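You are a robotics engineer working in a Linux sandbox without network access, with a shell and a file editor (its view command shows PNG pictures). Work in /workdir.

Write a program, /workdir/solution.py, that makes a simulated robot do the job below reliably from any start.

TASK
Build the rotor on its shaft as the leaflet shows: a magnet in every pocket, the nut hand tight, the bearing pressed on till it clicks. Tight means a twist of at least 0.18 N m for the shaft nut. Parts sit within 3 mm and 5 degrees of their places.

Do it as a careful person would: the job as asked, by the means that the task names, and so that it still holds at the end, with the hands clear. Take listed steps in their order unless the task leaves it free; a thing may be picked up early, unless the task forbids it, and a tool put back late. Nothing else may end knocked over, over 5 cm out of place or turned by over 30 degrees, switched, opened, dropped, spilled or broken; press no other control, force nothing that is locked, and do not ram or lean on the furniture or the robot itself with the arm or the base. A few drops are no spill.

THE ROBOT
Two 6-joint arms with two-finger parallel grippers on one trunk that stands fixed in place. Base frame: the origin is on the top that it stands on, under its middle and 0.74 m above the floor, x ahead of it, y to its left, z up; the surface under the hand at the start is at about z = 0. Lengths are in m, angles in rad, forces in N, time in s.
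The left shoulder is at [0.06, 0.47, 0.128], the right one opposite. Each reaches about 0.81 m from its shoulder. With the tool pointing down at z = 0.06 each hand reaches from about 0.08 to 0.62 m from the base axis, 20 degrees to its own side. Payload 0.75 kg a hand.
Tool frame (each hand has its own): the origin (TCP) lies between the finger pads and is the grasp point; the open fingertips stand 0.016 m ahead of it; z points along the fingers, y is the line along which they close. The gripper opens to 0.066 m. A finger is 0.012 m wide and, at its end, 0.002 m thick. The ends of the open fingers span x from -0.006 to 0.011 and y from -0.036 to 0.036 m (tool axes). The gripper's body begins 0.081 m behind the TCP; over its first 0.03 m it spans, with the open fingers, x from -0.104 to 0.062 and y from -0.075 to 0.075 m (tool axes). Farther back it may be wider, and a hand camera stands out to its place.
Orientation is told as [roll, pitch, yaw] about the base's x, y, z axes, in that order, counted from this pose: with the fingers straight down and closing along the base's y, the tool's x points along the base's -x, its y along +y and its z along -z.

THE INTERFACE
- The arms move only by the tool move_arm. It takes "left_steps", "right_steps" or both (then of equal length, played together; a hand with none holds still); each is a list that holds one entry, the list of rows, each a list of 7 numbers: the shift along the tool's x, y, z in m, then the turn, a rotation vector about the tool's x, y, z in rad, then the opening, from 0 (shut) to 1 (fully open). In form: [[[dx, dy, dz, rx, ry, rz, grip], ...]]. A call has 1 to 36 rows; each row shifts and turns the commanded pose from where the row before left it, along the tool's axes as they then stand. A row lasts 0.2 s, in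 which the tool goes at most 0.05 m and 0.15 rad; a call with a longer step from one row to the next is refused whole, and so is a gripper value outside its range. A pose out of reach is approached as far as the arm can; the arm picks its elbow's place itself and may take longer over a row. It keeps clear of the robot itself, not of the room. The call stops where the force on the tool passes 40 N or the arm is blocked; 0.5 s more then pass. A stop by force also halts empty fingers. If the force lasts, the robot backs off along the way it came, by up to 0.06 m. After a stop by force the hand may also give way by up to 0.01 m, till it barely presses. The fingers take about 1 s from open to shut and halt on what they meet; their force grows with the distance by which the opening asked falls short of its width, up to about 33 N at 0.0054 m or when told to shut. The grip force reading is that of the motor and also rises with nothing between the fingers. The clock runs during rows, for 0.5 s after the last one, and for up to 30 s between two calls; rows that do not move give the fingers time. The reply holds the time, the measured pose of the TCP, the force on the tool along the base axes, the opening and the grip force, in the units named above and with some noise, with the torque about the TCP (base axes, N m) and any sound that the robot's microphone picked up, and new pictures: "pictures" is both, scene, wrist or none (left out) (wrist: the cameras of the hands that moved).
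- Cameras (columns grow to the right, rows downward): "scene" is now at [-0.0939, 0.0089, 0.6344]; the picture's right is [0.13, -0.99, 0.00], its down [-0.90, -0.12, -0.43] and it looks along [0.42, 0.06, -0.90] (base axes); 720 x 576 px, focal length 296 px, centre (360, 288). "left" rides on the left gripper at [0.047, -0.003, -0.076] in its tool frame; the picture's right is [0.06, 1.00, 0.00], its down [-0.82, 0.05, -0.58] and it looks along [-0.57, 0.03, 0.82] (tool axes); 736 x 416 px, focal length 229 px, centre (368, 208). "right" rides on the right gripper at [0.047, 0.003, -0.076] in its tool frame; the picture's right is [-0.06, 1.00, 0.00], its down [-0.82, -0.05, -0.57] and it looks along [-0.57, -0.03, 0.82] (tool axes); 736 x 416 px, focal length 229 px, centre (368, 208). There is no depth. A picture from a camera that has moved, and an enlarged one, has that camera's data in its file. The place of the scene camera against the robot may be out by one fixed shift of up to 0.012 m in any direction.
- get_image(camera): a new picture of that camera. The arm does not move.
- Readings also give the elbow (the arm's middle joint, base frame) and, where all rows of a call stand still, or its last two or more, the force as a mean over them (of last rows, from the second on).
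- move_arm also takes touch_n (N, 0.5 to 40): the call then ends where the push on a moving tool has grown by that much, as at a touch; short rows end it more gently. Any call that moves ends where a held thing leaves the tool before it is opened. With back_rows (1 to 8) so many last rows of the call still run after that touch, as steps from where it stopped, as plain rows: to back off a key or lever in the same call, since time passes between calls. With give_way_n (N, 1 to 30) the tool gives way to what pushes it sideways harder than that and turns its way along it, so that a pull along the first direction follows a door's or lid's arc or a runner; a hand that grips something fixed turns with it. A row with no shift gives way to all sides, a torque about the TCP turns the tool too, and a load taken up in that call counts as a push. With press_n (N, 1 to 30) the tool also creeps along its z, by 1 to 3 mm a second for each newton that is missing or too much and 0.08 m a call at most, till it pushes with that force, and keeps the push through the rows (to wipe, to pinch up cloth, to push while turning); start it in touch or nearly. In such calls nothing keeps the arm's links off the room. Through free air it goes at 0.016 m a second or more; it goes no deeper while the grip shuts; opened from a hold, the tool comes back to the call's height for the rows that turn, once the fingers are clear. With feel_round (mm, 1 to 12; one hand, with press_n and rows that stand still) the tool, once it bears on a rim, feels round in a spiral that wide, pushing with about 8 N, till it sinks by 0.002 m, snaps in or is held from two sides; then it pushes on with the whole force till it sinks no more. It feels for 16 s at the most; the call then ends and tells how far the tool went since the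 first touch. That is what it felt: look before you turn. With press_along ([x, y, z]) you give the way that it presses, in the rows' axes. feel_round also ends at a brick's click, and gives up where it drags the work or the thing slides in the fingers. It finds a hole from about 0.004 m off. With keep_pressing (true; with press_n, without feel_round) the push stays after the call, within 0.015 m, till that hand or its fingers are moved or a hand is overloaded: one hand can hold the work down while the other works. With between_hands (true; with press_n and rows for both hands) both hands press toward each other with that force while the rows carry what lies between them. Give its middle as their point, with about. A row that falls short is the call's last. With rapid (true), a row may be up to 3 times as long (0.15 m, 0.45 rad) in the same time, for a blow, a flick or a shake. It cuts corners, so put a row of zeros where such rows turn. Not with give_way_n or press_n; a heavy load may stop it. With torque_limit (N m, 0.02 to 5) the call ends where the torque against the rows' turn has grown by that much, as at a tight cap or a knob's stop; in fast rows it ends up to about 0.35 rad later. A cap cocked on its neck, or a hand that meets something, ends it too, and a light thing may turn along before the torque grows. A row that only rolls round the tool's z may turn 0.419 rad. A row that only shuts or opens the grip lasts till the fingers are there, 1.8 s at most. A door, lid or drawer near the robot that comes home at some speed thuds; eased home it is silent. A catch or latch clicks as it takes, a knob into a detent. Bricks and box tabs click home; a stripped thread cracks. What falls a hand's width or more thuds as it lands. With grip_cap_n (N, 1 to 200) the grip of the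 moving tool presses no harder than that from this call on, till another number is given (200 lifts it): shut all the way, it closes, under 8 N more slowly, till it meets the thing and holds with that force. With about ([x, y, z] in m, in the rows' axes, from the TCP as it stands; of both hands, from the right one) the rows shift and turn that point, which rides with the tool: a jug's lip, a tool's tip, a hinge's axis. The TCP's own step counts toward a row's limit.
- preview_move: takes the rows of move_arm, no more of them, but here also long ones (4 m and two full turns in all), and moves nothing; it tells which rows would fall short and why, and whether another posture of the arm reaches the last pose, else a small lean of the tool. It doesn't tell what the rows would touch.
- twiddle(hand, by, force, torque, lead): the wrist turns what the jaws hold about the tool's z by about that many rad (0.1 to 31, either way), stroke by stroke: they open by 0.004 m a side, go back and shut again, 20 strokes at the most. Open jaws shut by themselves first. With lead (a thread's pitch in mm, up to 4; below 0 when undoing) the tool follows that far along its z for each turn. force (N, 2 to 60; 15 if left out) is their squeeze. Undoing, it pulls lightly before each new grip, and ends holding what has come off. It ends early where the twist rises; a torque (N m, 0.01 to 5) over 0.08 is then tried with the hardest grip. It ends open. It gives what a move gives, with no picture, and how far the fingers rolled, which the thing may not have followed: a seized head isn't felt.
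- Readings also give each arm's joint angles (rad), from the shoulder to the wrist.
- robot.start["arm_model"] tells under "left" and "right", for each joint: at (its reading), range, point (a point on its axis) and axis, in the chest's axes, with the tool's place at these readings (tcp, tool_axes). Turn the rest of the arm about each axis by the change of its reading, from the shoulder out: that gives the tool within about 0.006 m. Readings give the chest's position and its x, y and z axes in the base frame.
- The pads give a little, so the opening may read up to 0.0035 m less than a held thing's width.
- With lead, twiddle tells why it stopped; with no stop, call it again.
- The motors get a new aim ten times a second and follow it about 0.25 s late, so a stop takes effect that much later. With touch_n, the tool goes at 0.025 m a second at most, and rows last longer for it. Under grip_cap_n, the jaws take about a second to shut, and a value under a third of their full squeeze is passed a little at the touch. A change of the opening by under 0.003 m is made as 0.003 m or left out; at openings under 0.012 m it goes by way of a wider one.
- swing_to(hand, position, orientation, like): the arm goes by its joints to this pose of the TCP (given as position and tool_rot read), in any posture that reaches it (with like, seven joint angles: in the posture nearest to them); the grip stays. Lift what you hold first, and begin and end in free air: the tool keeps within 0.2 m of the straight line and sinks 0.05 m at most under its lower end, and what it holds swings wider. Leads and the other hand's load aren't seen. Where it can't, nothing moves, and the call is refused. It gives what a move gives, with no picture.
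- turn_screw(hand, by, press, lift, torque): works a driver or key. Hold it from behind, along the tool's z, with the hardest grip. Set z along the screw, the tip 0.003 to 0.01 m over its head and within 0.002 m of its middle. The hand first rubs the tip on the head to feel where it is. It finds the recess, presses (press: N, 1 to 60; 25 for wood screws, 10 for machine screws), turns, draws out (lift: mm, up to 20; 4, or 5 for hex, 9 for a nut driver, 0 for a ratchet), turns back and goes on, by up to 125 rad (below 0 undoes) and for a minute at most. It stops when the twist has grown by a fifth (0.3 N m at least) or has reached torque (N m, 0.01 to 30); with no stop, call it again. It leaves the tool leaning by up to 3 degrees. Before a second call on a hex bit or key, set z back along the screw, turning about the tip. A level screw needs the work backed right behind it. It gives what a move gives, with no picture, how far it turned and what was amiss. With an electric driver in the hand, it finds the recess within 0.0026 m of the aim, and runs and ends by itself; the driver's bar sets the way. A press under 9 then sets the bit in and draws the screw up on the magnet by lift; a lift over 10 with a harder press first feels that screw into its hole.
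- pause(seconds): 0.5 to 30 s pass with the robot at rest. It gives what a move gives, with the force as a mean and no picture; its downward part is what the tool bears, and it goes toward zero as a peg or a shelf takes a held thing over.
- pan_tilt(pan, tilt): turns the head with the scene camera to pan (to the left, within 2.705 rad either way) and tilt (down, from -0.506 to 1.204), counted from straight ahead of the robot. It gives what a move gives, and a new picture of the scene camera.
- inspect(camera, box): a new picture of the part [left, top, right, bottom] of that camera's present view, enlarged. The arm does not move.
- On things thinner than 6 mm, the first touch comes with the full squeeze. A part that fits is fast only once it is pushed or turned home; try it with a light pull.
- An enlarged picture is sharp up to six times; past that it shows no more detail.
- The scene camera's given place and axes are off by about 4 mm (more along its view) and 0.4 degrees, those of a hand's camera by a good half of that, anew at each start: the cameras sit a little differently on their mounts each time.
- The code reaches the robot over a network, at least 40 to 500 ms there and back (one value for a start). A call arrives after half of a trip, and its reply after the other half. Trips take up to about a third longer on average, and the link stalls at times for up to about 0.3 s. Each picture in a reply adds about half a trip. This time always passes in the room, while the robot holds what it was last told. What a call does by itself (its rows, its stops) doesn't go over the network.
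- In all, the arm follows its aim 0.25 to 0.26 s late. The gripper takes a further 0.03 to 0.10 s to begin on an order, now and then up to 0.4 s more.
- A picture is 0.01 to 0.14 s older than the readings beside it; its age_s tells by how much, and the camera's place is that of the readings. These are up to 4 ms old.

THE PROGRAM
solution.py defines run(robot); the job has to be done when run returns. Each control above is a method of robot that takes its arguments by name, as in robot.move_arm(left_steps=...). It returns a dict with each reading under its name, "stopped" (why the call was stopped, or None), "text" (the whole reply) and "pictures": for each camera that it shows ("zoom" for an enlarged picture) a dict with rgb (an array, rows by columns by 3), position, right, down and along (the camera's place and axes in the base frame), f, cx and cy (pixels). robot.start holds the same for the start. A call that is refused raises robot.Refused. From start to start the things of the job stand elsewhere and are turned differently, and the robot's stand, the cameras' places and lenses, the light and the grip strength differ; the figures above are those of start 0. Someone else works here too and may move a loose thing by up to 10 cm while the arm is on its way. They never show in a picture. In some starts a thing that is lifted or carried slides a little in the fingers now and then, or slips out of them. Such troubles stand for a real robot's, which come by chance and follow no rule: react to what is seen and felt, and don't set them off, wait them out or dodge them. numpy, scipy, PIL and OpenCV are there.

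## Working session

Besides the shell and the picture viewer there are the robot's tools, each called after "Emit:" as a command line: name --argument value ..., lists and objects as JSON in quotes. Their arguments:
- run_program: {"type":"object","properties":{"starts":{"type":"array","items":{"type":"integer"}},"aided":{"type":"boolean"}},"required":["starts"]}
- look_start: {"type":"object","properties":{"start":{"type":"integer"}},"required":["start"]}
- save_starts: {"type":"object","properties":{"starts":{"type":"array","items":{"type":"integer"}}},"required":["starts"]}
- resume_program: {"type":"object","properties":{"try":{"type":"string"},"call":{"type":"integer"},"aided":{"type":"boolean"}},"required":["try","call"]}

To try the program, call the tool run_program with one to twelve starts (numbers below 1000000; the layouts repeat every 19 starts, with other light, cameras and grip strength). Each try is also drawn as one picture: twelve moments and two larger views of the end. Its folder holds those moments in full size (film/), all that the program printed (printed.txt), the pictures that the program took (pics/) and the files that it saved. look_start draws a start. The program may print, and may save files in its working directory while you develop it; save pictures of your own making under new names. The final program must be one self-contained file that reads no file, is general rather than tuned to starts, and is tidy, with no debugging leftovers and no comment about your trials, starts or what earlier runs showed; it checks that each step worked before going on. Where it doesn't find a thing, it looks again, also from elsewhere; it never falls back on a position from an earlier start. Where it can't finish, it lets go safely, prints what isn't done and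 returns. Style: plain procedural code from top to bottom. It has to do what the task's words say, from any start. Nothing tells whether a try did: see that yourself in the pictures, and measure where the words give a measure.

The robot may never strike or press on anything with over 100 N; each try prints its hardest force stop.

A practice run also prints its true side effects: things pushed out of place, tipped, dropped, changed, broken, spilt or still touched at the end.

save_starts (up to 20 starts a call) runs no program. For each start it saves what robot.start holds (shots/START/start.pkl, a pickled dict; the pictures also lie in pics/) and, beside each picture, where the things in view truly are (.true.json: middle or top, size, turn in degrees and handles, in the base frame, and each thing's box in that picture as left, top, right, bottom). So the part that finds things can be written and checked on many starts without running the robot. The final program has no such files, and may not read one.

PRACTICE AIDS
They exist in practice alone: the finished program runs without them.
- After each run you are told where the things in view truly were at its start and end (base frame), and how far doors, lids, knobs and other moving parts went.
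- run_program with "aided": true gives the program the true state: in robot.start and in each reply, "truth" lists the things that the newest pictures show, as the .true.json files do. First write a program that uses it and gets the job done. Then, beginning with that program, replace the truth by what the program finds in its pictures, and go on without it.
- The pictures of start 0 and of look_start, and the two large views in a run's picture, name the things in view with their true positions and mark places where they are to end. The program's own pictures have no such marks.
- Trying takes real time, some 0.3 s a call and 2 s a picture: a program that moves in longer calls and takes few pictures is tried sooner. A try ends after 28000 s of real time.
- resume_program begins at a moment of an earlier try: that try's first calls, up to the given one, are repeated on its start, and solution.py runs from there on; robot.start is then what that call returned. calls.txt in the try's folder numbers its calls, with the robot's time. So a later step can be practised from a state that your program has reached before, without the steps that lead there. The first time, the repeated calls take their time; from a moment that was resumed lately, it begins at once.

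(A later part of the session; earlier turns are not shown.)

```bash
cd /workdir; cat dev/p1_geom.py dev/p2_models.py
```

```text
"""Builds the rotor: disc, stack, six magnets, disc, nut, bearing."""
from itertools import permutations, product
from types import SimpleNamespace

import cv2
import numpy as np
from scipy.optimize import least_squares
from scipy.spatial import ConvexHull
from scipy.spatial.transform import Rotation


class Trouble(Exception):
    """Something that keeps the job from being finished."""


class Slipped(Exception):
    """The part has left the fingers."""


# ---------------------------------------------------------------- geometry
# A pose is a 4 x 4 matrix. A part's frame has its origin in the middle of its underside.

MM = 0.001
DEG = np.pi / 180
UP = np.array([0.0, 0.0, 1.0])
FINGERS_DOWN = np.diag([-1.0, 1.0, -1.0])
FULL_GAP = 0.066
TIPS = 0.0163  # from the TCP on to the fingertips
WRIST = 0.2  # from the TCP back to the wrist
STRETCH = 0.6  # the farthest that the wrist goes from the shoulder
CRUISE = 0.175  # the TCP's height on the way, clear of the shaft with any part in the hand


def rot(vector):
    return Rotation.from_rotvec(vector).as_matrix()


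def rotvec(matrix):
    return Rotation.from_matrix(matrix[:3, :3]).as_rotvec()


def rz(angle):
    c, s = np.cos(angle), np.sin(angle)
    return np.array([[c, -s, 0], [s, c, 0], [0, 0, 1.0]])


def pose(position=(0, 0, 0), axes=np.eye(3)):
    T = np.eye(4)
    T[:3, :3], T[:3, 3] = axes, position
    return T


def inv(T):
    return pose(-T[:3, :3].T @ T[:3, 3], T[:3, :3].T)


def apply(T, points):
    return np.asarray(points) @ T[:3, :3].T + T[:3, 3]


def shifted(T, shift):
    return pose(T[:3, 3] + shift, T[:3, :3])


def nudged(T, change):
    """The pose shifted by change[:3] and turned about its own origin by change[3:]."""
    return pose(T[:3, 3] + change[:3], rot(change[3:]) @ T[:3, :3])


def difference(A, B):
    """The change that nudges B onto A."""
    return np.r_[A[:3, 3] - B[:3, 3], rotvec(A[:3, :3] @ B[:3, :3].T)]


def heading(T):
    return np.arctan2(T[1, 0] - T[0, 1], T[0, 0] + T[1, 1])


def lean(T):
    return np.arccos(np.clip(T[2, 2], -1, 1))


def wrap(angle, period=2 * np.pi):
    return (angle + period / 2) % period - period / 2


def norm(vectors):
    return np.linalg.norm(vectors, axis=-1)


def unit(vectors):
    return vectors / np.maximum(norm(vectors), 1e-12)[..., None]


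def grid(half, step, heights=(0.0,)):
    """Shifts that fill a level square."""
    line = np.arange(-round(half / step), round(half / step) + 1) * step
    return np.stack(np.meshgrid(line, line, heights), -1).reshape(-1, 3)


# The part of the table that is searched, in square cells.
CELL = 0.16
CELLS = np.array([(x, y, 0) for x in np.arange(-0.04, 0.5, CELL) for y in np.arange(-0.4, 0.41, CELL)])


# ---------------------------------------------------------------- outlines of the parts (sizes in mm)
# An outline has a row for each sample of an edge: its point, its tangent, the side from which it
# is seen, and the colour that grows outward across it (zero where any contrast will do).

ANY = np.zeros(3)
DARK = np.array([0.58, 0.58, 0.58])
YELLOW = np.array([-0.6, -0.2, 0.8])
RED = np.array([-0.8, 0.6, 0.2])


def level_edge(points, tangents, z, seen, colour):
    count = len(points)
    tangents = np.c_[tangents, np.zeros(count)]
    outward = np.cross(tangents, UP)
    side = {"top": np.tile(UP, (count, 1)), "near": outward, "far": -outward}[seen]
    return np.c_[points * MM, np.full(count, z * MM), tangents, side, np.tile(colour, (count, 1))]


def ring(radius, z, count, seen="top", colour=ANY, at=(0, 0), arc=(0, 360)):
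    a = (arc[0] + (np.arange(count) + 0.5) / count * (arc[1] - arc[0])) * DEG
    return level_edge(radius * np.c_[np.cos(a), np.sin(a)] + at, np.c_[-np.sin(a), np.cos(a)], z, seen, colour)


def chain(corners, z, step, seen="top", colour=ANY):
    """Straight level edges from corner to corner, counterclockwise."""
    edges = []
    for a, b in zip(np.array(corners[:-1], float), np.array(corners[1:], float)):
        along = np.linspace(0, 1, max(2, round(norm(b - a) / step)) + 2)[1:-1, None]
        edges.append(level_edge(a + along * (b - a), np.tile(unit(b - a), (len(along), 1)), z, seen, colour))
    return np.vstack(edges)


def rectangle(hx, hy, z, step, seen="top", colour=ANY, at=(0, 0)):
    return chain(np.array([(hx, -hy), (hx, hy), (-hx, hy), (-hx, -hy), (hx, -hy)]) + at, z, step, seen, colour)


def hexagon(radius, z, step, seen="top", colour=ANY):
    a = np.arange(7) * 60 * DEG
    return chain(radius * np.c_[np.cos(a), np.sin(a)], z, step, seen, colour)


def segment(a, b, count, side, colour=ANY):
    a, b = np.array(a) * MM, np.array(b) * MM
    along = np.linspace(0, 1, count + 2)[1:-1, None]
    return np.c_[a + along * (b - a), np.tile(np.r_[unit(b - a), side, colour], (count, 1))]


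def placed(T, edges):
    R = T[:3, :3]
    return np.c_[apply(T, edges[:, :3]), edges[:, 3:6] @ R.T, edges[:, 6:9] @ R.T, edges[:, 9:]]


def repeated(edges, count):
    return np.vstack([placed(pose(axes=rz(2 * np.pi * k / count)), edges) for k in range(count)])


def box_edges(half, step):
    """The edges of a standing box, each of them once for either of its faces."""
    edges, axes = [], np.diag(half)
    for (face, across, along), side, end in product(permutations(axes), (1, -1), (1, -1)):
        middle = side * face + end * across + axes[2]
        edges.append(segment(middle - along, middle + along, round(2 * norm(along) / step), side * unit(face)))
    return np.vstack(edges)


def cylinder(radius, z0, z1, corners=24):
    """Corner points of a solid."""
    return np.vstack([ring(radius, z, corners, arc=(-180 / corners, 360 - 180 / corners))[:, :3] for z in (z0, z1)])


def cuboid(xs, ys, zs):
    return np.stack(np.meshgrid(xs, ys, zs), -1).reshape(-1, 3) * MM


# The key and all keyways point along their part's x.
STAND_BASE = np.vstack([
    rectangle(54.4, 54.4, 11.7, 9, "far"), rectangle(55, 55, 0, 9, "near"),
    repeated(np.vstack([ring(4.35, 15.2, 14, "far", DARK, (43, 43)), ring(4.35, 12, 14, "near", DARK, (43, 43))]), 4),
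    ring(23.9, 12, 36, "near", DARK), ring(23.9, 23.6, 36, "far", DARK)])
STAND_TIP = np.vstack([ring(5.02, 120.5, 24), ring(3.9, 122.1, 16, "near"), ring(6.04, 109.3, 20, "near")])
STAND = np.vstack([STAND_BASE, ring(13, 43.2, 24), STAND_TIP])
STAND_SOLIDS = [(23.5, 12, 24), (17, 26, 33), (13, 34, 43), (9, 44, 98), (6.5, 99, 109), (5.5, 110, 122)]

TRAY = np.vstack([rectangle(42, 72, 13, 9, "far", YELLOW), rectangle(42, 72, 3, 9, "near", YELLOW)])
TRAY_SLOTS = [pose((x * MM, y * MM, 4 * MM)) for y in (50, 0, -50) for x in (-28, 28)]

DISC_RIM = np.vstack([ring(27, 5.4, 60, "far", YELLOW), ring(27, 0.6, 60, "near", YELLOW)])
DISC_NOTCH = [(8, -2.9), (10.95, -2.9), (10.95, 2.9), (8, 2.9)]
DISC_HOLE = np.vstack([edges for z, seen in ((5.45, "near"), (0.26, "far"))
                       for edges in (chain(DISC_NOTCH, z, 0.5, seen, -YELLOW), ring(8.33, z, 30, seen, -YELLOW, arc=(25, 335)))])
DISC_KEYWAY = np.vstack([DISC_HOLE[DISC_HOLE[:, 0] > 8 * MM], chain([(8.3, -2.95), (11.3, -2.95), (11.3, 2.95), (8.3, 2.95)], 5.6, 0.7)])

STACK_POCKETS = placed(pose(axes=rz(30 * DEG)), repeated(rectangle(2.73, 8.76, 32, 2.2, "top", DARK, (20.74, 0)), 6))
STACK_KEYWAY = chain([(8, -2.62), (10.75, -2.62), (10.75, 2.62), (8, 2.62)], 32, 0.9, "top", DARK)
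STACK = np.vstack([ring(27, 32, 48), ring(27, 0, 36, "near"), STACK_POCKETS, ring(8.18, 32, 20, "top", DARK, arc=(25, 335))])

NUT = np.vstack([hexagon(13.86, 8.25, 1.6, "far", DARK), hexagon(13.86, 0.75, 1.6, "near", DARK), ring(8.25, 8.25, 30)])
NUT_TOP = hexagon(13, 9, 1.6, "near", DARK)

BEARING = np.vstack([ring(16, 9.2, 36, "far"), ring(12.93, 10, 48, "top", RED), ring(9.17, 10, 36, "top", -RED)])

MAGNET_HEAD = np.vstack([
    rectangle(2.5, 8.5, 31.5, 1), repeated(segment((2, -8, 32), (2, 8, 32), 14, (1, 0, 0)), 2),
    *(repeated(segment((2.1, y, 13), (2.1, y, 31.5), 10, (1, 0, 0)), 2) for y in (8.5, -8.5))])
MAGNET_BOX = box_edges((2.5, 8.5, 16), 1.2)
POCKETS = [pose(axes=rz((30 + 60 * k) * DEG)) @ pose((20.74 * MM, 0, 0)) for k in range(6)]


def finger_edges(gap):
    """The fingertips' outline as the hand's camera sees it, in the tool's frame."""
    edges = []
    for side in (1, -1):
        y = side * gap / 2 / MM
        corners = [(14.53, y + side * 14.6, -13.7), (8.48, y + side * 1.25, 16.3), (8.48, y, 16.3), (-1.42, y, 16.3), (-8.17, y, -23.7)]
        for k in (0, 2, 3):
            a, b = corners[k:k + 2][::side]
            edges.append(segment(a, b, 14, (0, 0, -1), DARK))
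    return np.vstack(edges)


def finger_solids(gap):
    """Corner points of each finger, in the tool's frame."""
    sections = [((-1.7, 8.7), 2, 16.5), ((-8.5, 15), 15.5, -14), ((-20, 27), 27, -50), ((-24, 26), 27, -68)]
    return [np.vstack([cuboid(xs, side * (gap / 2 / MM + np.array([0, thick])), [z]) for xs, thick, z in sections])
            for side in (1, -1)]


def kind(name, outline, period, solid, width=0, tips=0, pad=3.5, detail=np.zeros((0, 12))):
    """period: the turn after which the outline repeats (degrees, 0 if round). width: across the grip.
    tips: the fingertips' height over the underside. pad: the part's place along the tool's x.
    detail: more edges, for a close look."""
    return SimpleNamespace(name=name, outline=outline, period=period, solid=solid, radius=norm(solid[:, :2]).max(),
                           height=solid[:, 2].max(), width=width * MM, tips=tips * MM, pad=pad * MM, detail=detail)


A_STAND = kind("stand", STAND_BASE, 90, cuboid((-55, 55), (-55, 55), (0, 12)))
A_TRAY = kind("tray", TRAY, 180, cuboid((-42, 42), (-72, 72), (0, 13.5)))
A_DISC = kind("disc", DISC_RIM, 0, cylinder(27, 0, 6), 54, 0, detail=DISC_HOLE)
A_STACK = kind("stack", STACK, 60, cylinder(27, 0, 32), 54, 12, detail=STACK_KEYWAY)
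A_MAGNET = kind("magnet", MAGNET_HEAD, 180, cuboid((-2.5, 2.5), (-8.5, 8.5), (0, 32)), 17, 14)
A_NUT = kind("nut", NUT, 60, cylinder(13.86, 0, 9, 6), 24, 1.5, pad=0, detail=NUT_TOP)
A_BEARING = kind("bearing", BEARING, 0, cylinder(16, 0, 10), 32, 1.5)
LOOSE = (A_DISC, A_STACK, A_MAGNET, A_NUT, A_BEARING)
ANY_WAY = {  # outlines that hold however the part lies, and whatever it lies on
    "disc": np.vstack([DISC_RIM, DISC_HOLE[norm(DISC_HOLE[:, :2]) < 8.4 * MM]]) * np.repeat((1, 0), (9, 3)),
    "stack": np.vstack([ring(27, 32, 48), ring(27, 31.8, 48, "near"), ring(27, 0, 48, "near"), ring(8.18, 32, 20)]),
    "magnet": MAGNET_BOX,
    "nut": np.vstack([NUT, NUT_TOP]) * np.repeat((1, 0), (9, 3)),
    "bearing": np.vstack([BEARING, ring(16, 0.8, 36, "near")])}
KEYWAYS = {"disc": DISC_KEYWAY, "stack": STACK_KEYWAY}

# Heights over the table.
PEG = 14 * MM
COLLAR = 43.7 * MM
STACK_FOOT = COLLAR + A_DISC.height
STACK_TOP = STACK_FOOT + A_STACK.height
NUT_SEAT = STACK_TOP + A_DISC.height
THREAD_START = 97 * MM
BEARING_SEAT = 98.5 * MM
BEARING_CATCH = 100.3 * MM  # where the bearing rests before it is pressed
SHAFT_TIP = 122 * MM
PITCH = 1.5 * MM
```

```bash
cd /workdir; cat dev/p3_vision.py dev/p4_arm.py
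```

```text
# ---------------------------------------------------------------- finding outlines in pictures


def camera_pose(picture):
    axes = np.c_[picture["right"], picture["down"], picture["along"]]
    return pose(picture["position"], Rotation.from_matrix(axes).as_matrix())


def make_view(picture, camera):
    """A picture with its camera's pose. Square roots of the colours even out dark and light."""
    image = cv2.GaussianBlur(np.sqrt(picture["rgb"].astype(np.float32) * 255), (0, 0), 0.8)
    return SimpleNamespace(image=image, camera=camera, f=picture["f"], hidden=np.zeros(image.shape[:2], np.uint8),
                           centre=np.array([picture["cx"], picture["cy"]]) - 0.5)


def to_pixels(view, points):
    """Pixels of points that are given in the camera's frame."""
    return points[..., :2] / np.maximum(points[..., 2:], 0.004) * view.f + view.centre


def project(view, points):
    return to_pixels(view, apply(inv(view.camera), points))


def sample(image, pixels):
    pixels = pixels.astype(np.float32)
    return cv2.remap(image, pixels[..., 0], pixels[..., 1], cv2.INTER_LINEAR, borderMode=cv2.BORDER_REPLICATE)


def hide(view, points, margin=2):
    """Marks what a convex solid covers in the view."""
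    hull = cv2.convexHull(np.round(project(view, points)).astype(np.int32))
    cv2.fillConvexPoly(view.hidden, hull, 1)
    cv2.polylines(view.hidden, [hull], True, 1, 2 * margin + 1)


def unshaded(view, T, edges, solids):
    """The samples that the part's own upright cylinders (radius, foot, top) leave in sight."""
    P = edges[:, :3] / MM
    ray = apply(inv(T), view.camera[:3, 3]) / MM - P
    keep = np.ones(len(P), bool)
    for radius, foot, top in solids:
        nearest = -np.sum(P[:, :2] * ray[:, :2], 1) / np.sum(ray[:, :2] ** 2, 1)
        along = np.clip(nearest, (foot - P[:, 2]) / ray[:, 2], (top - P[:, 2]) / ray[:, 2])
        keep &= (P[:, 2] > foot + 0.3) | (norm(P[:, :2] + along[:, None] * ray[:, :2]) > radius)
    return edges[keep]


def facing_samples(view, T, edges):
    """Of the samples that face the camera: point in the camera's frame, pixel, outward normal, colour."""
    E = placed(inv(view.camera) @ T, edges)
    E = E[(np.sum(E[:, 6:9] * unit(E[:, :3]), 1) < -0.04) & (E[:, 2] > 0.02)]
    pixels = to_pixels(view, E[:, :3])
    tangent = unit(to_pixels(view, E[:, :3] + 1e-4 * E[:, 3:6]) - pixels)
    return E[:, :3], pixels, np.c_[-tangent[:, 1], tangent[:, 0]], E[:, 9:]


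def in_sight(view, pixels):
    size = np.array(view.hidden.shape[::-1])
    u, v = np.clip(np.round(pixels), 0, size - 1).astype(int).T
    return np.all((pixels > 3) & (pixels < size - 4), 1) & (view.hidden[v, u] == 0)


def nearest_edges(view, pixels, normals, colours, reach, spread):
    """How far along each normal the likeliest edge lies (px), and its contrast (0 for none)."""
    steps = np.arange(-np.ceil(reach) - 1, np.ceil(reach) + 1.1, 0.5)
    across = pixels[:, None] + steps[:, None] * normals[:, None]
    tangents = np.c_[normals[:, 1], -normals[:, 0]][:, None]
    profile = np.mean([sample(view.image, across + k * spread * tangents) for k in (-1, -0.5, 0, 0.5, 1)], 0)
    slope = profile[:, 2:] - profile[:, :-2]
    slope = np.where(colours.any(1)[:, None], np.einsum("nkc,nc->nk", slope, colours), norm(slope))
    before, here, after, steps = slope[:, :-2], slope[:, 1:-1], slope[:, 2:], steps[2:-2]
    peak = (here >= before) & (here > after) & (here > 2)
    merit = peak * np.sqrt(np.abs(here)) * np.exp(-(steps / reach) ** 2)
    best = np.arange(len(pixels)), merit.argmax(1)
    bend = np.minimum(before[best] - 2 * here[best] + after[best], -1e-6)
    offset = steps[best[1]] + np.clip(0.25 * (before[best] - after[best]) / bend, -0.5, 0.5)
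    return offset, here[best] * peak[best]


def measure(view, T, edges, reach):
    """For the samples in sight: offset to the picture's edge (m), its contrast, how the offset
    changes with a nudge of the pose, and the size of a pixel there."""
    points, pixels, normals, colours = facing_samples(view, T, edges)
    seen = in_sight(view, pixels)
    if seen.sum() < 3:
        return np.zeros(0), np.zeros(0), np.zeros((0, 6)), MM
    points, pixels, normals, colours = points[seen], pixels[seen], normals[seen], colours[seen]
    pixel = np.median(points[:, 2]) / view.f
    offset, contrast = nearest_edges(view, pixels, normals, colours, max(reach / pixel, 1.8), np.clip(0.5 * MM / pixel, 1, 4))
    way = np.c_[normals, -np.sum(normals * points[:, :2], 1) / points[:, 2]] * (view.f * pixel / points[:, 2:])
    way = way @ view.camera[:3, :3].T
    return offset * pixel, contrast, np.c_[way, np.cross(apply(view.camera, points) - T[:3, 3], way)], pixel


def support(view, T, edges):
    """The share of the samples in sight that lie on an edge of the picture, and their number."""
    offset, contrast, _, pixel = measure(view, T, edges, 0.7 * MM)
    good = (contrast > 2.8) & (np.abs(offset) < max(0.35 * MM, pixel))
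    return (good.mean() if len(good) else 0.0), len(good)


def closeness(view, T, edges):
    """Like the support, but finer: 1 where all samples lie exactly on clear edges."""
    offset, contrast, _, _ = measure(view, T, edges, 0.5 * MM)
    return np.sum(np.minimum(contrast / 8, 1) * np.exp(-(offset / (0.3 * MM)) ** 2)) / max(len(offset), 1)


def certainty(view, T, edges):
    """Like the closeness, but high only if the edges on every side are there, and most of them in sight."""
    _, pixels, normals, _ = facing_samples(view, T, edges)
    offset, contrast, _, _ = measure(view, T, edges, 0.5 * MM)
    if len(offset) < 10:
        return 0.0
    seen = in_sight(view, pixels)
    outward = (normals * np.sign(np.sum(normals * (pixels - pixels.mean(0)), 1))[:, None])[seen]
    alike = np.exp(12 * (outward @ outward.T - 1))
    good = alike @ (np.minimum(contrast / 8, 1) * np.exp(-(offset / (0.35 * MM)) ** 2)) / alike.sum(1)
    return np.exp(np.average(np.log(good + 0.02), weights=1 / alike.sum(1))) * min(1, 1.5 * seen.mean())


def fit(views, T, edges, doubt, reaches=(2.5, 1.6, 1.0, 0.6, 0.5)):
    """Refines a part's pose in one view or a list of them. doubt: how far it may be off, for
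    the shift along (mm) and the turn about (degrees) the base's axes. reaches: in mm."""
    expected, firmness = T, np.diag(1 / (np.array(doubt) * np.repeat([MM, DEG], 3)) ** 2)
    for reach in reaches:
        measures = [measure(view, T, edges, reach * MM) for view in np.atleast_1d(views)]
        offset, contrast, J = (np.concatenate([entry[k] for entry in measures]) for k in range(3))
        scatter = max(0.25 * reach * MM, 0.6 * max(entry[3] for entry in measures))
        away, change = difference(T, expected), np.zeros(6)
        for _ in range(6):
            weight = np.minimum(contrast / 8, 1) / (scatter ** 2 + (offset - J @ change) ** 2) / 3
            change = np.linalg.solve(J.T @ (weight[:, None] * J) + firmness, J.T @ (weight * offset) - firmness @ away)
        T = nudged(T, change)
    return T


def edge_maps(view, scale, colours):
    """For each colour and each of 16 directions, how clearly such an edge runs through each pixel."""
    image = cv2.resize(view.image, None, fx=scale, fy=scale, interpolation=cv2.INTER_AREA)
    gx, gy = (cv2.Sobel(image, cv2.CV_32F, *order) / 8 for order in ((1, 0), (0, 1)))
    hidden = cv2.resize(view.hidden, image.shape[1::-1], interpolation=cv2.INTER_NEAREST) > 0
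    maps = np.zeros((len(colours), 16) + image.shape[:2], np.float32)
    for k in range(16):
        c, s = float(np.cos(k * np.pi / 8)), float(np.sin(k * np.pi / 8))
        across, along = c * gx + s * gy, c * gy - s * gx
        for i, colour in enumerate(colours.astype(np.float32)):
            slope = across @ colour - np.abs(along @ colour) if colour.any() else norm(across) - norm(along)
            clarity = np.where(hidden, 0, np.maximum(slope, 0) / (np.abs(slope) + 4)).astype(np.float32)
            maps[i, k] = cv2.blur(cv2.dilate(clarity, np.ones((3, 3))), (3, 3))
    maps[:, :, hidden] = 0.2
    maps[..., [0, -1], :] = maps[..., [0, -1]] = 0.1
    return maps


def best_places(view, poses, edges, shifts, pixel, count=1, apart=0.02):
    """Tries each pose with each shift, at a coarseness of pixel (m).
    Gives the best results that lie apart from each other."""
    camera = inv(view.camera)
    places = np.array([T[:3, 3] for T in poses])
    scale = min(1.0, max(np.median(apply(camera, places)[:, 2]), 0.08) / view.f / pixel)
    colours = np.unique(edges[:, 9:], axis=0)
    maps = edge_maps(view, scale, colours)
    height, width = maps.shape[2:]
    steps = (shifts @ camera[:3, :3].T).astype(np.float32)
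    merits = np.zeros((len(poses), len(shifts)), np.float32)
    for merit, T in zip(merits, poses):
        points, _, normals, wanted = facing_samples(view, T, edges)
        kinds = norm(wanted[:, None] - colours).argmin(1)
        ways = np.round(np.arctan2(normals[:, 1], normals[:, 0]) * 8 / np.pi).astype(int) % 16
        for point, kind, way in zip(points.astype(np.float32), kinds, ways):
            u, v = ((to_pixels(view, point + steps) + 0.5) * scale).T
            merit += maps[kind, way, np.clip(v, 0, height - 1).astype(int), np.clip(u, 0, width - 1).astype(int)]
        merit /= max(len(points), 1)
    found = []
    while len(found) < count and merits.max() > 0:
        i, k = np.unravel_index(merits.argmax(), merits.shape)
        found.append(shifted(poses[i], shifts[k]))
        merits[norm((places[:, None] + shifts - found[-1][:3, 3])[..., :2]) < apart] = 0
    return found


def turned(T, angles):
    """The pose turned about its own z by each of the angles (degrees)."""
    return [T @ pose(axes=rz(a * DEG)) for a in angles]


def thinned(edges, count):
    return edges[::max(1, len(edges) // count)]


def locate(view, part, centres, half, pixel, count=3):
    """Looks for a part that lies level within half of any of the centres.
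    Gives (support, pose) for its likeliest places, best first."""
    turns = np.linspace(0, part.period, int(part.period * DEG * part.radius / (2.5 * pixel)) + 1, endpoint=False)
    poses = [T for centre in centres for T in turned(pose(centre), turns)]
    found = []
    for T in best_places(view, poses, thinned(part.outline, 110), grid(half, pixel), pixel, count, 1.2 * part.radius):
        edges = unshaded(view, T, part.outline, STAND_SOLIDS if part is A_STAND else [])
        T = fit(view, T, edges, (5, 5, 2, 0.3, 0.3, 10), np.maximum(np.array([2, 1.5, 1, 0.6, 0.4]) * pixel / MM, 0.5))
        share, seen = support(view, T, edges)
        found.append((share * min(1, 2 * seen / max(1, len(facing_samples(view, T, edges)[0]))), T))
    return sorted(found, key=lambda entry: -entry[0])


# ---------------------------------------------------------------- the arms
# The motors' readings are off by an angle at each joint. "Read" poses are in the robot's terms,
# all others are true ones. Each joint trails its command, by a lag that is learnt for either way.

FRICTION = np.array([3, 10, 5, 3, 4, 4]) * 1e-3
LOADED = np.array([8, 45, 45, 30, 20, 15]) * 1e-3  # the most that a load adds to the lag
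FINEST = np.array([0.8, 3, 1.2, 1.5, 1.5, 4]) * 1e-3  # a joint isn't asked to turn by less
STIFFNESS = np.array([150, 200, 170, 60, 80, 7])  # N m for each rad of lag


def read_pose(reply, name):
    axes = Rotation.from_euler("xyz", reply[name + "_tool_rot"]).as_matrix() @ FINGERS_DOWN
    return pose(reply[name + "_position"], axes)


def make_arm(robot, name):
    model, chest = robot.start["arm_model"][name], np.array(robot.start["chest position"])
    used = [k for k, axis in enumerate(model["axis"]) if any(axis)]
    axes, points, at, limits = (np.array(model[key], float)[used] for key in ("axis", "point", "at", "range"))
    if axes[5] @ model["tool_axes"][2] < 0:  # the last joint is to count about the tool's z
        axes[5], at[5] = -axes[5], -at[5]
    home = pose(model["tcp"] + chest, Rotation.from_matrix(np.transpose(model["tool_axes"])).as_matrix())
    arm = SimpleNamespace(robot=robot, name=name, axes=unit(axes), points=points + chest, at=at, limits=limits, home=home,
                          offsets=np.zeros(6), shift=np.zeros(3), lag=np.array([-FRICTION, FRICTION]),
                          aim=read_pose(robot.start, name), opening=FULL_GAP)
    arm.lens = robot.start["pictures"][name]
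    arm.mount = inv(arm.aim) @ camera_pose(arm.lens)
    take_readings(arm, robot.start)
    return arm


def forward(arm, joints):
    """The tool's pose at these joint angles, and how it is nudged by a turn of each joint."""
    T, axes, points = np.eye(4), [], []
    for axis, point, R in zip(arm.axes, arm.points, rot(arm.axes * (joints - arm.at)[:, None])):
        axes.append(T[:3, :3] @ axis)
        points.append(apply(T, point))
        T = T @ pose(point - R @ point, R)
    T = T @ arm.home
    return T, np.c_[np.cross(axes, T[:3, 3] - np.array(points)), axes].T


def bearing(arm, T):
    x, y, _ = apply(T, (0, 0, -WRIST)) - arm.points[1]
    return np.arctan2(y, x)


def roll(arm, T):
    """About the last joint's angle for this pose."""
    turn = heading(T @ inv(arm.home)) - bearing(arm, T) + bearing(arm, arm.home)
    return wrap(arm.at[5] - turn)


def inverse(arm, T):
    """The joint angles that bring the tool to this pose, or as near as they can."""
    joints = np.r_[arm.at[:5], roll(arm, T)]
    joints[0] += arm.axes[0, 2] * (bearing(arm, T) - bearing(arm, arm.home))
    for _ in range(20):
        here, J = forward(arm, joints)
        step = np.linalg.solve(J.T @ J + 1e-6 * np.eye(6), J.T @ difference(T, here))
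        joints += step * min(1, 0.4 / max(np.abs(step).max(), 1e-9))
        if np.abs(step).max() < 1e-5:
            break
    return wrap(joints)


def joints_for(arm, T):
    """What the joints read when the tool truly is at this pose."""
    return wrap(inverse(arm, shifted(T, -arm.shift)) - arm.offsets)


def true_pose(arm, joints):
    return shifted(forward(arm, joints + arm.offsets)[0], arm.shift)


def take_readings(arm, reply):
    arm.reply = reply
    arm.read = read_pose(reply, arm.name)
    arm.joints = inverse(arm, arm.read)
    arm.tool = true_pose(arm, arm.joints)
    arm.gap = reply[arm.name + "_finger_gap"]


def command(arm, aims, rest=2, **options):
    """Takes the commanded pose through the given read poses, a row for each, and then rests."""
    rows = []
    for aim in list(aims) + [aims[-1] if len(aims) else arm.aim] * rest:
        whole = inv(arm.aim) @ aim
        count = int(max(norm(whole[:3, 3]) / 0.049, norm(rotvec(whole)) / 0.149)) + 1
        for k in range(count):
            shift = rot(-rotvec(whole) * k / count) @ whole[:3, 3] / count
            rows.append([*map(float, shift), *map(float, rotvec(whole) / count), float(np.clip(arm.opening / FULL_GAP, 0, 1))])
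        arm.aim = aim
    for k in range(0, len(rows), 36):
        reply = arm.robot.move_arm(**{arm.name + "_steps": [rows[k:k + 36]]}, **options)
        take_readings(arm, reply)
        if reply["stopped"] or "as far as the arm can" in reply["text"]:
            arm.aim = arm.read
            if "left the tool" in reply["text"]:
                raise Slipped
            return False
    return True


def line(arm, A, B, stride):
    """Poses on the straight way from A to B. The tool turns the way that its last joint allows."""
    turn = wrap(bearing(arm, B) - bearing(arm, A)) - joints_for(arm, B)[5] + joints_for(arm, A)[5]
    tilt = rotvec(rz(-turn) @ B[:3, :3] @ A[:3, :3].T)
    shift = B[:3, 3] - A[:3, 3]
    count = int(max(norm(shift) / stride, (abs(turn) + norm(tilt)) / 0.125)) + 1
    return [pose(A[:3, 3] + s * shift, rz(s * turn) @ rot(s * tilt) @ A[:3, :3]) for s in np.arange(1, count + 1) / count]


def hand_pose(position, yaw):
    """The tool with its fingers straight down. At yaw 0 its camera is on the side of -x."""
    return pose(position, rz(yaw) @ FINGERS_DOWN)


def drive(arm, path, rest=2, learn=True, **options):
    """Takes the joints through a path of readings, with each command ahead by the joint's lag."""
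    aims, reached, sense = [], arm.joints, np.zeros(6)
    for joints in path:
        going = np.abs(joints - reached) > FINEST
        sense, reached = np.where(going, np.sign(joints - reached), sense), np.where(going, joints, reached)
        aims.append(forward(arm, joints + arm.lag.mean(0) + sense * np.diff(arm.lag, axis=0)[0] / 2)[0])
    done = command(arm, aims, rest, **options)
    if done and learn:
        short = np.clip(path[-1] - arm.joints, -0.03, 0.03)
        arm.lag += short * np.where(np.array([[-1], [1]]) == sense, 0.8, 0.3 * np.abs(sense))
        half = np.clip(np.diff(arm.lag, axis=0)[0] / 2, 0.3 * FRICTION, 2.5 * FRICTION)
        arm.lag = np.clip(arm.lag.mean(0), -LOADED, LOADED) + [-half, half]
    return done


def move(arm, T, stride=0.035, **options):
    return drive(arm, [joints_for(arm, P) for P in line(arm, arm.tool, T, stride)], **options)


def settle(arm, T, slack, tries=8):
    """Brings the tool to within slack of the pose: sideways (mm), in height (mm), in turn (degrees)."""
    weights = 1 / (np.repeat(slack, (2, 1, 3)) * np.repeat([MM, DEG], 3))
    for _ in range(tries):
        miss = difference(T, arm.tool) * weights
        if max(norm(miss[:2]), abs(miss[2]), norm(miss[3:])) < 1:
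            return True
        J = forward(arm, arm.joints + arm.offsets)[1] * weights[:, None]
        step = np.linalg.solve(J.T @ J + np.diag((0.025 / FINEST) ** 2), J.T @ miss)
        for _ in range(2):
            free = np.abs(step) > FINEST
            step = np.linalg.solve((J * free).T @ (J * free) + np.diag((0.025 / FINEST) ** 2), (J * free).T @ miss)
        drive(arm, [arm.joints + step])
    return False


def upward_force(arm):
    return arm.reply.get(arm.name + "_mean force", arm.reply[arm.name + "_wrist_force"])[2]


def glide(arm, T, slack):
    """On to the pose along its z in short steps, each of which corrects the one before.
    Tells whether the way was free."""
    rise = (arm.tool[:3, 3] - T[:3, 3]) @ -T[:3, 2]
    for left in np.linspace(rise, 0, max(1, round(rise / 0.0045)) + 1)[1:]:
        step, lag = shifted(T, -left * T[:3, 2]), arm.lag.copy()
        done = move(arm, step)
        state(arm, 'glide', step)  #D
        short = (step[:3, 3] - arm.tool[:3, 3]) @ T[:3, 2]
        if short > 0.002 and upward_force(arm) > 12 or short > 0.005 and (upward_force(arm) > 7 or not done):
            arm.lag = lag
            return False
    if slack:
        settle(arm, T, (slack, 1.5, 0.8), 4)
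    return True


def touch_down(arm, T, way, beyond):
    """Nears the pose along the way in short steps, till the tool bears on something or is that far beyond."""
    move(arm, shifted(T, -0.012 * way), 0.005)
    settle(arm, shifted(T, -0.012 * way), (1.2, 2, 1), 4)
    free = min(upward_force(arm), 1)
    for depth in np.arange(-0.009, beyond, 0.003):
        step = shifted(T, depth * way)
        move(arm, step, 0.003, learn=False, rest=3)
        state(arm, 'touch', step)  #D
        if upward_force(arm) - free > (4 if depth > -0.004 else 8):
            break


def push(arm, T, force):
    """Stays at the pose and bears down with that force."""
    joints = joints_for(arm, T)
    return drive(arm, [joints - force * forward(arm, joints + arm.offsets)[1][2] / STIFFNESS], rest=3, learn=False)


def relax(arm):
    drive(arm, [arm.joints], learn=False)


def spare_reach(arm, T):
    return STRETCH - norm(apply(T, (0, 0, -WRIST)) - arm.shift - arm.points[1])


def within_reach(arm, T):
    """The pose, drawn toward the shoulder if need be."""
    while spare_reach(arm, T) < 0.005:
        T = shifted(T, rz(bearing(arm, T)) @ (-0.003, 0, 0))
    return T


def at_height(T, z):
    return shifted(T, (z - T[2, 3]) * UP)


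def tilt(T):
    """How far the fingers are from pointing straight down."""
    return np.pi - lean(T)


def swing(arm, T):
    """To the pose by an even turn of all joints."""
    goal = joints_for(arm, T)
    count = int(np.abs(goal - arm.joints).max() / 0.07) + 2
    return drive(arm, list(np.linspace(arm.joints, goal, count)[1:]), rest=1)


def travel(arm, T):
    """Up, across and down to the pose. After a stop it tries again from higher up."""
    tilted = max(tilt(arm.tool), tilt(T)) > 12 * DEG
    for height in CRUISE + 0.035 * tilted + np.array([0, 0.025, 0.05]):
        start, end = (within_reach(arm, at_height(P, max(height, P[2, 3]))) for P in (arm.tool, T))
        if arm.tool[2, 3] < height - 0.01 and not move(arm, start, 0.02, rest=0, learn=False) and arm.reply["stopped"]:
            continue
        if not (swing(arm, end) if tilted else move(arm, end, rest=1)) and arm.reply["stopped"]:
            continue
        if norm(end[:3, 3] - T[:3, 3]) < 0.001 or move(arm, T, 0.02) or not arm.reply["stopped"]:
            return
    raise Trouble("something is in the %s hand's way" % arm.name)


def park(arm):
    place = hand_pose((0.27, np.sign(arm.points[1, 1]) * 0.44, 0.22), 0)
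    if norm(arm.tool[:3, 3] - place[:3, 3]) > 0.04:
        travel(arm, place)


def set_opening(arm, gap):
    arm.opening = gap
    command(arm, [], rest=3)
```

```bash
cd /workdir; cat dev/p5_look.py dev/p6_plan.py
```

```text
# ---------------------------------------------------------------- looking at the table


def scene_view(robot):
    """The table as one enlarged picture, put together from tiles."""
    whole = robot.get_image(camera="scene")["pictures"]["scene"]
    camera, size = camera_pose(whole), np.array(whole["rgb"].shape[1::-1])
    tile, pixels = size // 3, project(make_view(whole, camera), CELLS[:, None] + grid(CELL / 2, CELL / 2)).reshape(-1, 2)
    low, high = (np.clip(end, 0, size).astype(int) for end in (pixels.min(0) - 10, pixels.max(0)))
    rgb = cv2.resize(whole["rgb"], None, fx=3, fy=3, interpolation=cv2.INTER_CUBIC)
    for u in range(low[0], high[0], tile[0]):
        for v in range(low[1], high[1], tile[1]):
            corner = np.minimum((u, v), size - tile)
            zoom = robot.inspect(camera="scene", box=[*map(int, corner), *map(int, corner + tile)])["pictures"]["zoom"]
            rgb[3 * corner[1]:3 * (corner + tile)[1], 3 * corner[0]:3 * (corner + tile)[0]] = cv2.resize(zoom["rgb"], tuple(3 * tile))
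    return make_view(dict(rgb=rgb, f=3 * whole["f"], cx=3 * whole["cx"], cy=3 * whole["cy"]), camera)


def hide_sheets(view):
    """Hides the leaflet, whose drawings look like the parts, and other paper.
    Gives, for each sheet, the points of the table that it covers."""
    points = grid(0.7, 0.004) + (0.3, 0, 0)
    side = int(np.sqrt(len(points)))
    colours = sample(view.image, project(view, points).reshape(side, side, 2))
    against_table = colours / np.median(colours.reshape(-1, 3)[norm(points - (0.15, 0, 0)) < 0.25], 0)
    warmth = against_table[..., 0] / against_table[..., 2]
    white = (against_table[..., 0] > 1.12) & (warmth > 1.1) & (warmth < 1.3) | (colours.min(-1) > 240)
    white &= ((points[:, 0] > 0) & (points[:, 0] < 0.75) & (np.abs(points[:, 1]) < 0.6)).reshape(side, side)
    count, labels, stats, _ = cv2.connectedComponentsWithStats(white.astype(np.uint8))
    sheets = [points[labels.ravel() == k] for k in range(1, count) if stats[k, cv2.CC_STAT_AREA] > 500]
    for sheet in sheets:
        hide(view, sheet)
    return sheets


def coloured_like(view, part, T):
    """Discs and tray are yellow on top, the steel things are not."""
    corners = apply(T, part.solid)
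    top = corners[np.argsort(corners[:, 2])[len(corners) // 2:]]
    points = top.mean(0) + (top - top.mean(0)) * np.linspace(0.3, 0.8, 6)[:, None, None]
    red, _, blue = sample(view.image, project(view, points)).T
    return (np.median(red / blue) > 1.22) == (part is A_DISC or part is A_TRAY) or part is A_BEARING


def find_in_scene(view, part, count=1, rest=0.0):
    """The places of so many parts of a kind that lie at the height rest, or of fewer if they aren't all seen."""
    pixel = np.clip(part.radius / 14, 1.8 * MM, 4 * MM)
    found = locate(view, part, CELLS + rest * UP, CELL / 2, pixel, count + 5)
    found = [T for share, T in found if share > 0.55 and coloured_like(view, part, T)][:count]
    for T in found:
        hide(view, apply(T, part.solid))
    return found


def hand_view(arm, centre=None, radius=None):
    """The hand camera's picture, or the enlarged part of it that shows a ball round the centre."""
    camera, lens = arm.tool @ arm.mount, arm.lens
    if centre is None:
        picture = arm.robot.get_image(camera=arm.name)["pictures"][arm.name]
    else:
        size = np.array(lens["rgb"].shape[1::-1])
        point = apply(inv(camera), centre)
        middle = point[:2] / point[2] * lens["f"] + (lens["cx"], lens["cy"])
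        half = size / size[1] * np.clip(1.2 * radius * lens["f"] / point[2], size[1] / 12, size[1] / 2.1)
        middle = np.clip(middle, half, size - half)
        picture = arm.robot.inspect(camera=arm.name, box=[*map(int, middle - half), *map(int, middle + half)])["pictures"]["zoom"]
    view = make_view(picture, camera)
    for solid in finger_solids(arm.gap):
        hide(view, apply(arm.tool, solid))
    return view


# ---------------------------------------------------------------- calibration


def measure_mount(arm):
    """Finds where the hand's camera truly sits, from its view of the fingers."""
    view = make_view(arm.robot.get_image(camera=arm.name)["pictures"][arm.name], arm.mount)
    edges = finger_edges(arm.gap)
    T = best_places(view, [pose()], edges, grid(0.009, 0.001, np.arange(-6, 7) * 0.002), 0.0008)[0]
    T = fit(view, T, edges, (5, 5, 5, 0.1, 0.1, 0.2), (2, 1.5, 1, 0.6, 0.5, 0.4))
    if support(view, T, edges)[0] < 0.8:
        return False
    arm.mount = inv(T) @ arm.mount
    return True


def sight_stand(view, stand, doubt):
    """The stand's pose as this view has it, if it is within doubt (m) of where it is expected."""
    edges = unshaded(view, stand, STAND_BASE, STAND_SOLIDS)
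    shifts = grid(doubt, 0.002, np.linspace(-0.7, 0.7, 9) * doubt)
    T = best_places(view, turned(stand, range(-12, 13, 3)), thinned(edges, 90), shifts, 0.002)[0]
    T = fit(view, T, edges, (10, 10, 10, 5, 5, 5), (5, 4, 3, 2, 1.5, 1))
    results = []
    for tilt in grid(9 * DEG, 3 * DEG):
        guess = nudged(T, np.r_[0, 0, 0, tilt])
        edges = unshaded(view, guess, STAND, STAND_SOLIDS)
        guess = fit(view, guess, edges, (10, 10, 10, 5, 5, 5), (4, 2.5, 1.5, 1, 0.6))
        results.append((*support(view, guess, edges), guess))
    share, seen, T = max(results, key=lambda entry: entry[0])
    return T if share > 0.72 and seen > 80 else None


def solve_offsets(arm, stand, sights):
    """Sets the joints' offsets so that all sights (joints, the stand in the tool's frame) agree."""
    def misses(x):
        arm.offsets, arm.shift = x[:6], x[6:]
        middle = pose((0, 0, 0.06))
        rows = [difference(true_pose(arm, joints) @ seen @ middle, stand @ middle) for joints, seen in sights]
        return np.r_[np.ravel(np.array(rows) / np.repeat([0.4 * MM, 0.2 * DEG], 3)), x[:6] / (3 * DEG), x[6:] / (8 * MM, 8 * MM, 2 * MM)]

    misses(least_squares(misses, np.r_[arm.offsets, arm.shift], x_scale=0.01, loss="soft_l1").x)
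    arm.tool = true_pose(arm, arm.joints)


def calibrate(arm, stand):
    """Looks at the stand from several sides to learn how the arm's readings are off. Gives the views."""
    towards_arm = arm.points[1, :2] - stand[:2, 3]
    beyond_reach = max(0, norm(towards_arm) - 0.55)
    sights, views, mounted = [], [], measure_mount(arm)
    for distance, height, side in [(0.06, 0.2, 0), (0.1, 0.17, 40), (0.11, 0.16, -20), (0.17, 0.11, 10), (0.09, 0.19, 20), (0.14, 0.14, -10)]:
        azimuth = np.arctan2(towards_arm[1], towards_arm[0]) - np.sign(towards_arm[1]) * side * DEG
        move(arm, hand_pose(stand[:3, 3] + rz(azimuth) @ (distance + beyond_reach, 0, height), azimuth + np.pi), rest=3)
        mounted = mounted or measure_mount(arm)
        view = hand_view(arm, stand[:3, 3] + 0.05 * UP, 0.08 if sights else 0.13)
        T = sight_stand(view, stand, 0.016 if sights else 0.05)
        if mounted and T is not None:
            sights.append((arm.joints, inv(arm.tool) @ T))
            view.camera = stand @ inv(T) @ view.camera
            views.append(view)
            solve_offsets(arm, stand, sights)
        if len(sights) == 4:
            break
    if len(sights) < 2:
        raise Trouble("the %s hand's camera does not find the shaft's stand" % arm.name)
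    return views


def face_key(stand, views):
    """The stand's pose, turned so that its x points to the key: the dark stripe on the shaft."""
    heights = np.linspace(55, 80, 12)
    shades = []
    for T in turned(stand, (0, 90, 180, 270)):
        seen = []
        for view in views:
            stripe, middle = (project(view, apply(T, cuboid([r], [0], heights))) for r in (8.6, 0))
            if unit(view.camera[:2, 3] - T[:2, 3]) @ T[:2, 0] > 0.15 and in_sight(view, stripe).all():
                seen.append(np.median(sample(view.image, stripe[None])) / np.percentile(sample(view.image, np.array([stripe, middle])), 90))
        shades.append(np.mean(seen) if seen else 0.8)
    return turned(stand, [90 * np.argmin(shades)])[0]


# ---------------------------------------------------------------- choosing hand and grasp


def filled(xs, ys, zs):
    return cuboid(*(np.linspace(low, high, int((high - low) / 10) + 2) for low, high in (xs, ys)), zs)


CROSSBAR = filled((-35, 35), (-75, 75), (-75, -112))
BODY = np.vstack([CROSSBAR, filled((30, 65), (-12, 12), (-72, -100)), filled((-110, -30), (-24, 24), (-100, -150)),
                  cuboid((-35, 0, 35), (-35, 0, 35), (-150, -195, -240))])
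POLE = np.vstack([cylinder(62, 0, 0), cylinder(62, 500, 500) - (0.175, 0, 0)])
ENOUGH = 0.003  # the least room that a pose has to leave


def on_rotor(job, P):
    return norm(P[:2, 3] - job.stand[:2, 3]) < 0.045 and P[2, 3] > COLLAR - 0.005


def fixed_solids(job):
    solids = [POLE, apply(job.stand, A_STAND.solid), apply(job.tray, A_TRAY.solid)]
    solids += [apply(job.stand, cylinder(4.5, 0, 15.2) + (x, y, 0)) for x, y in product((-0.043, 0.043), repeat=2)]
    solids += [apply(job.tray, cylinder(4.5, 0, 8) + (0, y, 0)) for y in (-0.081, 0.081)]
    solids += [np.vstack([cylinder(16, 0, 14), cylinder(6, 0, 21)]) + peg for peg in job.pegs]
    solids += [cylinder(72, 0, 200) + arm.points[0] * (1, 1, 0) for arm in job.arms]
    return solids + [np.vstack([sheet, sheet + (0.07, 0, 0.27)]) for sheet in job.sheets]


def loose_solids(job, but=None):
    return [apply(P, part.solid) for part in LOOSE for P in job.lying[part.name] if P is not but]


def obstacles(job, but=None):
    """The planes that bound each solid on the table, but for the part at that pose, and the rotor if it is there."""
    sizes = [(8.3, 0, 98), (6.3, 0, 123)]
    if but is None or not on_rotor(job, but):
        sizes += [(28, 0, 88), (16, 0, 111)]
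    solids = fixed_solids(job) + loose_solids(job, but) + [apply(job.stand, cylinder(*size)) for size in sizes]
    return [ConvexHull(points).equations for points in solids]


def clearance(solids, points):
    return min((points @ planes[:, :3].T + planes[:, 3]).max(1).min() for planes in solids)


def room(arm, T, gap, solids):
    """How far the tool at this pose is from the nearest limit: a solid, the arm's reach, a joint's end."""
    corners = np.array(finger_solids(gap)).reshape(2, -1, 4, 3)
    fingers = apply(T, np.linspace(corners[:, :-1], corners[:, 1:], 4).reshape(-1, 3)) + 0.003 * UP
    body = apply(T, BODY)
    spare_turn = arm.limits[5, 1] - abs(roll(arm, T) - arm.offsets[5])
    if tilt(T) > 12 * DEG:
        joints = joints_for(arm, T)
        spare_turn = min(*(joints - arm.limits[:, 0]), *(arm.limits[:, 1] - joints), joints[4] - 0.3, 1.9 - abs(joints[3]))
    from_base = norm((apply(T, CROSSBAR) - arm.shift - arm.points[0])[:, :2]).min() - 0.097
    return min(clearance(solids, body), body[:, 2].min(), from_base, 3 * clearance(solids, fingers), spare_reach(arm, T), 0.1 * (spare_turn - 4 * DEG))


def merit(room_left):
    """More room is better, but beyond 25 mm hardly so."""
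    return np.minimum(room_left, 0.025 + 0.05 * (room_left - 0.025))


def open_for(part):
    return min(part.width + 0.012, FULL_GAP)


def grasp_pose(part, P, turn):
    """The tool's pose to hold the part that is at P, turned so far about the part's axis."""
    return P @ pose(axes=rz(turn)) @ hand_pose((part.pad, 0, part.tips + TIPS), 0)


def grasp_turns(part):
    return np.arange(0, 360, part.period if part is A_NUT or part is A_MAGNET else 10) * DEG


def rooms(job, arm, part, P, rise):
    """The room at P and on the way up from there, for each of the part's grasps."""
    solids = obstacles(job, P)
    tools = [grasp_pose(part, P, turn) for turn in grasp_turns(part)]
    return np.array([min(room(arm, T, open_for(part), solids), spare_reach(arm, shifted(T, rise * UP))) for T in tools])


def best_turn(job, arm, part, P, seat):
    """The grasp with the most room for taking the part and for mounting it, or else for taking it.
    Gives its turn, the room for taking and the room for both."""
    to_take = rooms(job, arm, part, P, 0.025)
    to_mount = rooms(job, arm, part, seat, 0.04 if part is A_MAGNET else SHAFT_TIP + 0.006 - seat[2, 3])
    both = np.minimum(to_take, to_mount if part.name in KEYWAYS else to_mount.max())
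    swings = np.abs([roll(arm, grasp_pose(part, P, turn)) - arm.joints[5] for turn in grasp_turns(part)])
    best = np.argmax(merit(both if both.max() > ENOUGH else to_take) - 0.0005 * swings)
    return grasp_turns(part)[best], to_take[best], both[best]


def choose(job, part, seat):
    """The hand and the part of this kind that suit each other best, and whether that hand can mount it at once."""
    options = []
    for arm, P in product(job.arms, job.lying[part.name]):
        _, to_take, both = best_turn(job, arm, part, P, seat)
        options.append((both > ENOUGH, merit(both if both > ENOUGH else to_take), arm, P))
    at_once, _, arm, P = max(options, key=lambda option: option[:2])
    return arm, P, at_once


def free_spots(job, near):
    """Bare places on the table. Those come first that are near, open, and in reach of both hands."""
    solids = obstacles(job)
    spots = np.array([spot for spot in grid(0.36, 0.024) + (0.2, 0, 0) if 0 < spot[0] < 0.42])
    gaps = np.array([clearance(solids, spot[None] + 0.002 * UP) for spot in spots])
    patches = sample(job.view.image, project(job.view, spots[:, None] + grid(0.032, 0.004)))
    bare = (gaps > 0.04) & (np.ptp(patches, axis=1).max(1) < 0.3 * patches.mean((1, 2)))
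    reach = np.array([min(spare_reach(arm, hand_pose(spot + 0.07 * UP, 0)) for arm in job.arms) for spot in spots])
    costs = norm(spots - near * (1, 1, 0)) - 3 * np.minimum(reach, 0.025) - 3 * np.minimum(gaps, 0.07)
    return spots[bare][np.argsort(costs[bare])]


def plan_put(job, arm, part, held, axes, gap, suits):
    """The tool's pose to put the held part down at a free spot, with these axes but for a turn about
    the vertical: where the part's pose suits, or else where there is room."""
    solids, middle, fallback = obstacles(job), part.height / 2 * UP, []
    for spot in free_spots(job, arm.tool[:3, 3])[:100]:
        options = []
        for angle in np.arange(0, 360, 30) * DEG:
            P = pose(spot - rz(angle) @ axes @ middle, rz(angle) @ axes)
            T = shifted(P, -apply(P, part.solid)[:, 2].min() * UP) @ inv(held)
            options.append((merit(room(arm, T, gap, solids)) - 0.001 * abs(roll(arm, T)), T))
        for worth, T in sorted(options, key=lambda option: -option[0])[:4]:
            if worth > 2 * ENOUGH:
                if suits(T @ held):
                    return T
                fallback.append(T)
    if not fallback:
        raise Trouble("there is no room to put the %s down" % part.name)
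    return fallback[0]


def fetch_options(job, arm, part, P, spare, aside):
    """Grips on a part however it lies, with the opening so much wider than it, and so far (a share of
    its length) off its middle. Best are those after which a turn about the closing line sets it up."""
    solids, corners, middle = obstacles(job, P), apply(P, part.solid), apply(P, part.height / 2 * UP)
    lines = [P[:3, :3] @ rz(a * DEG)[:, 1] for a in range(0, 360, 90 if part is A_MAGNET else 30 if part is A_NUT else 10)]
    for y, pitch in product(lines + [P[:3, 2], -P[:3, 2]], np.array([0, 40, -47]) * DEG):
        slope, y = abs(y[2]), unit(y * (1, 1, 0))
        if slope > 0.6:
            continue
        x, gap = np.cross(UP, y), min(np.ptp(corners @ y) + spare, FULL_GAP)
        turns = np.arctan2(P[:3, 2] @ x, P[2, 2]) + np.pi * np.arange(-1, 2)
        turns = [turn for turn in turns if -53 * DEG < pitch + turn < 46 * DEG and abs(P[:3, 2] @ y) < 0.6]
        if pitch != 0 and not turns:
            continue
        axes = rot(pitch * y) @ np.c_[x, y, -UP]
        T = pose(middle + aside * np.ptp(corners @ x) * x, axes) @ pose((-0.0035, 0, 0.006 - TIPS))
        lowest = min(apply(T, finger)[:, 2].min() for finger in finger_solids(gap))
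        T = shifted(T, -axes[:, 2] * max(0, corners[:, 2].min() - lowest) / np.cos(pitch))
        worth = merit(min(room(arm, shifted(T, -back * axes[:, 2]), gap, solids) for back in (0, 0.03)))
        sets_up = bool(turns) and worth > (2 * ENOUGH if pitch != 0 else 0)
        turn = rot(turns[0] * y) if sets_up and abs(turns[0]) > 10 * DEG else np.eye(3)
        yield SimpleNamespace(worth=worth + 0.03 * sets_up - 0.03 * slope - 0.005 * abs(pitch), arm=arm, tool=T, gap=gap, turn=turn, sets_up=sets_up)


def plan_fetch(job, part, P):
    """The best grip on a part however it lies. Narrow ones are tried only where it is cramped."""
    options = []
    for spare, aside in [(0.012, 0), (0.007, 0), (0.007, 0.3), (0.007, -0.3)][:4 if part is A_MAGNET else 2]:
        options += [option for arm in job.arms for option in fetch_options(job, arm, part, P, spare, aside)]
        best = max(options, key=lambda option: option.worth)
        if best.worth > ENOUGH:
            break
    return best
```

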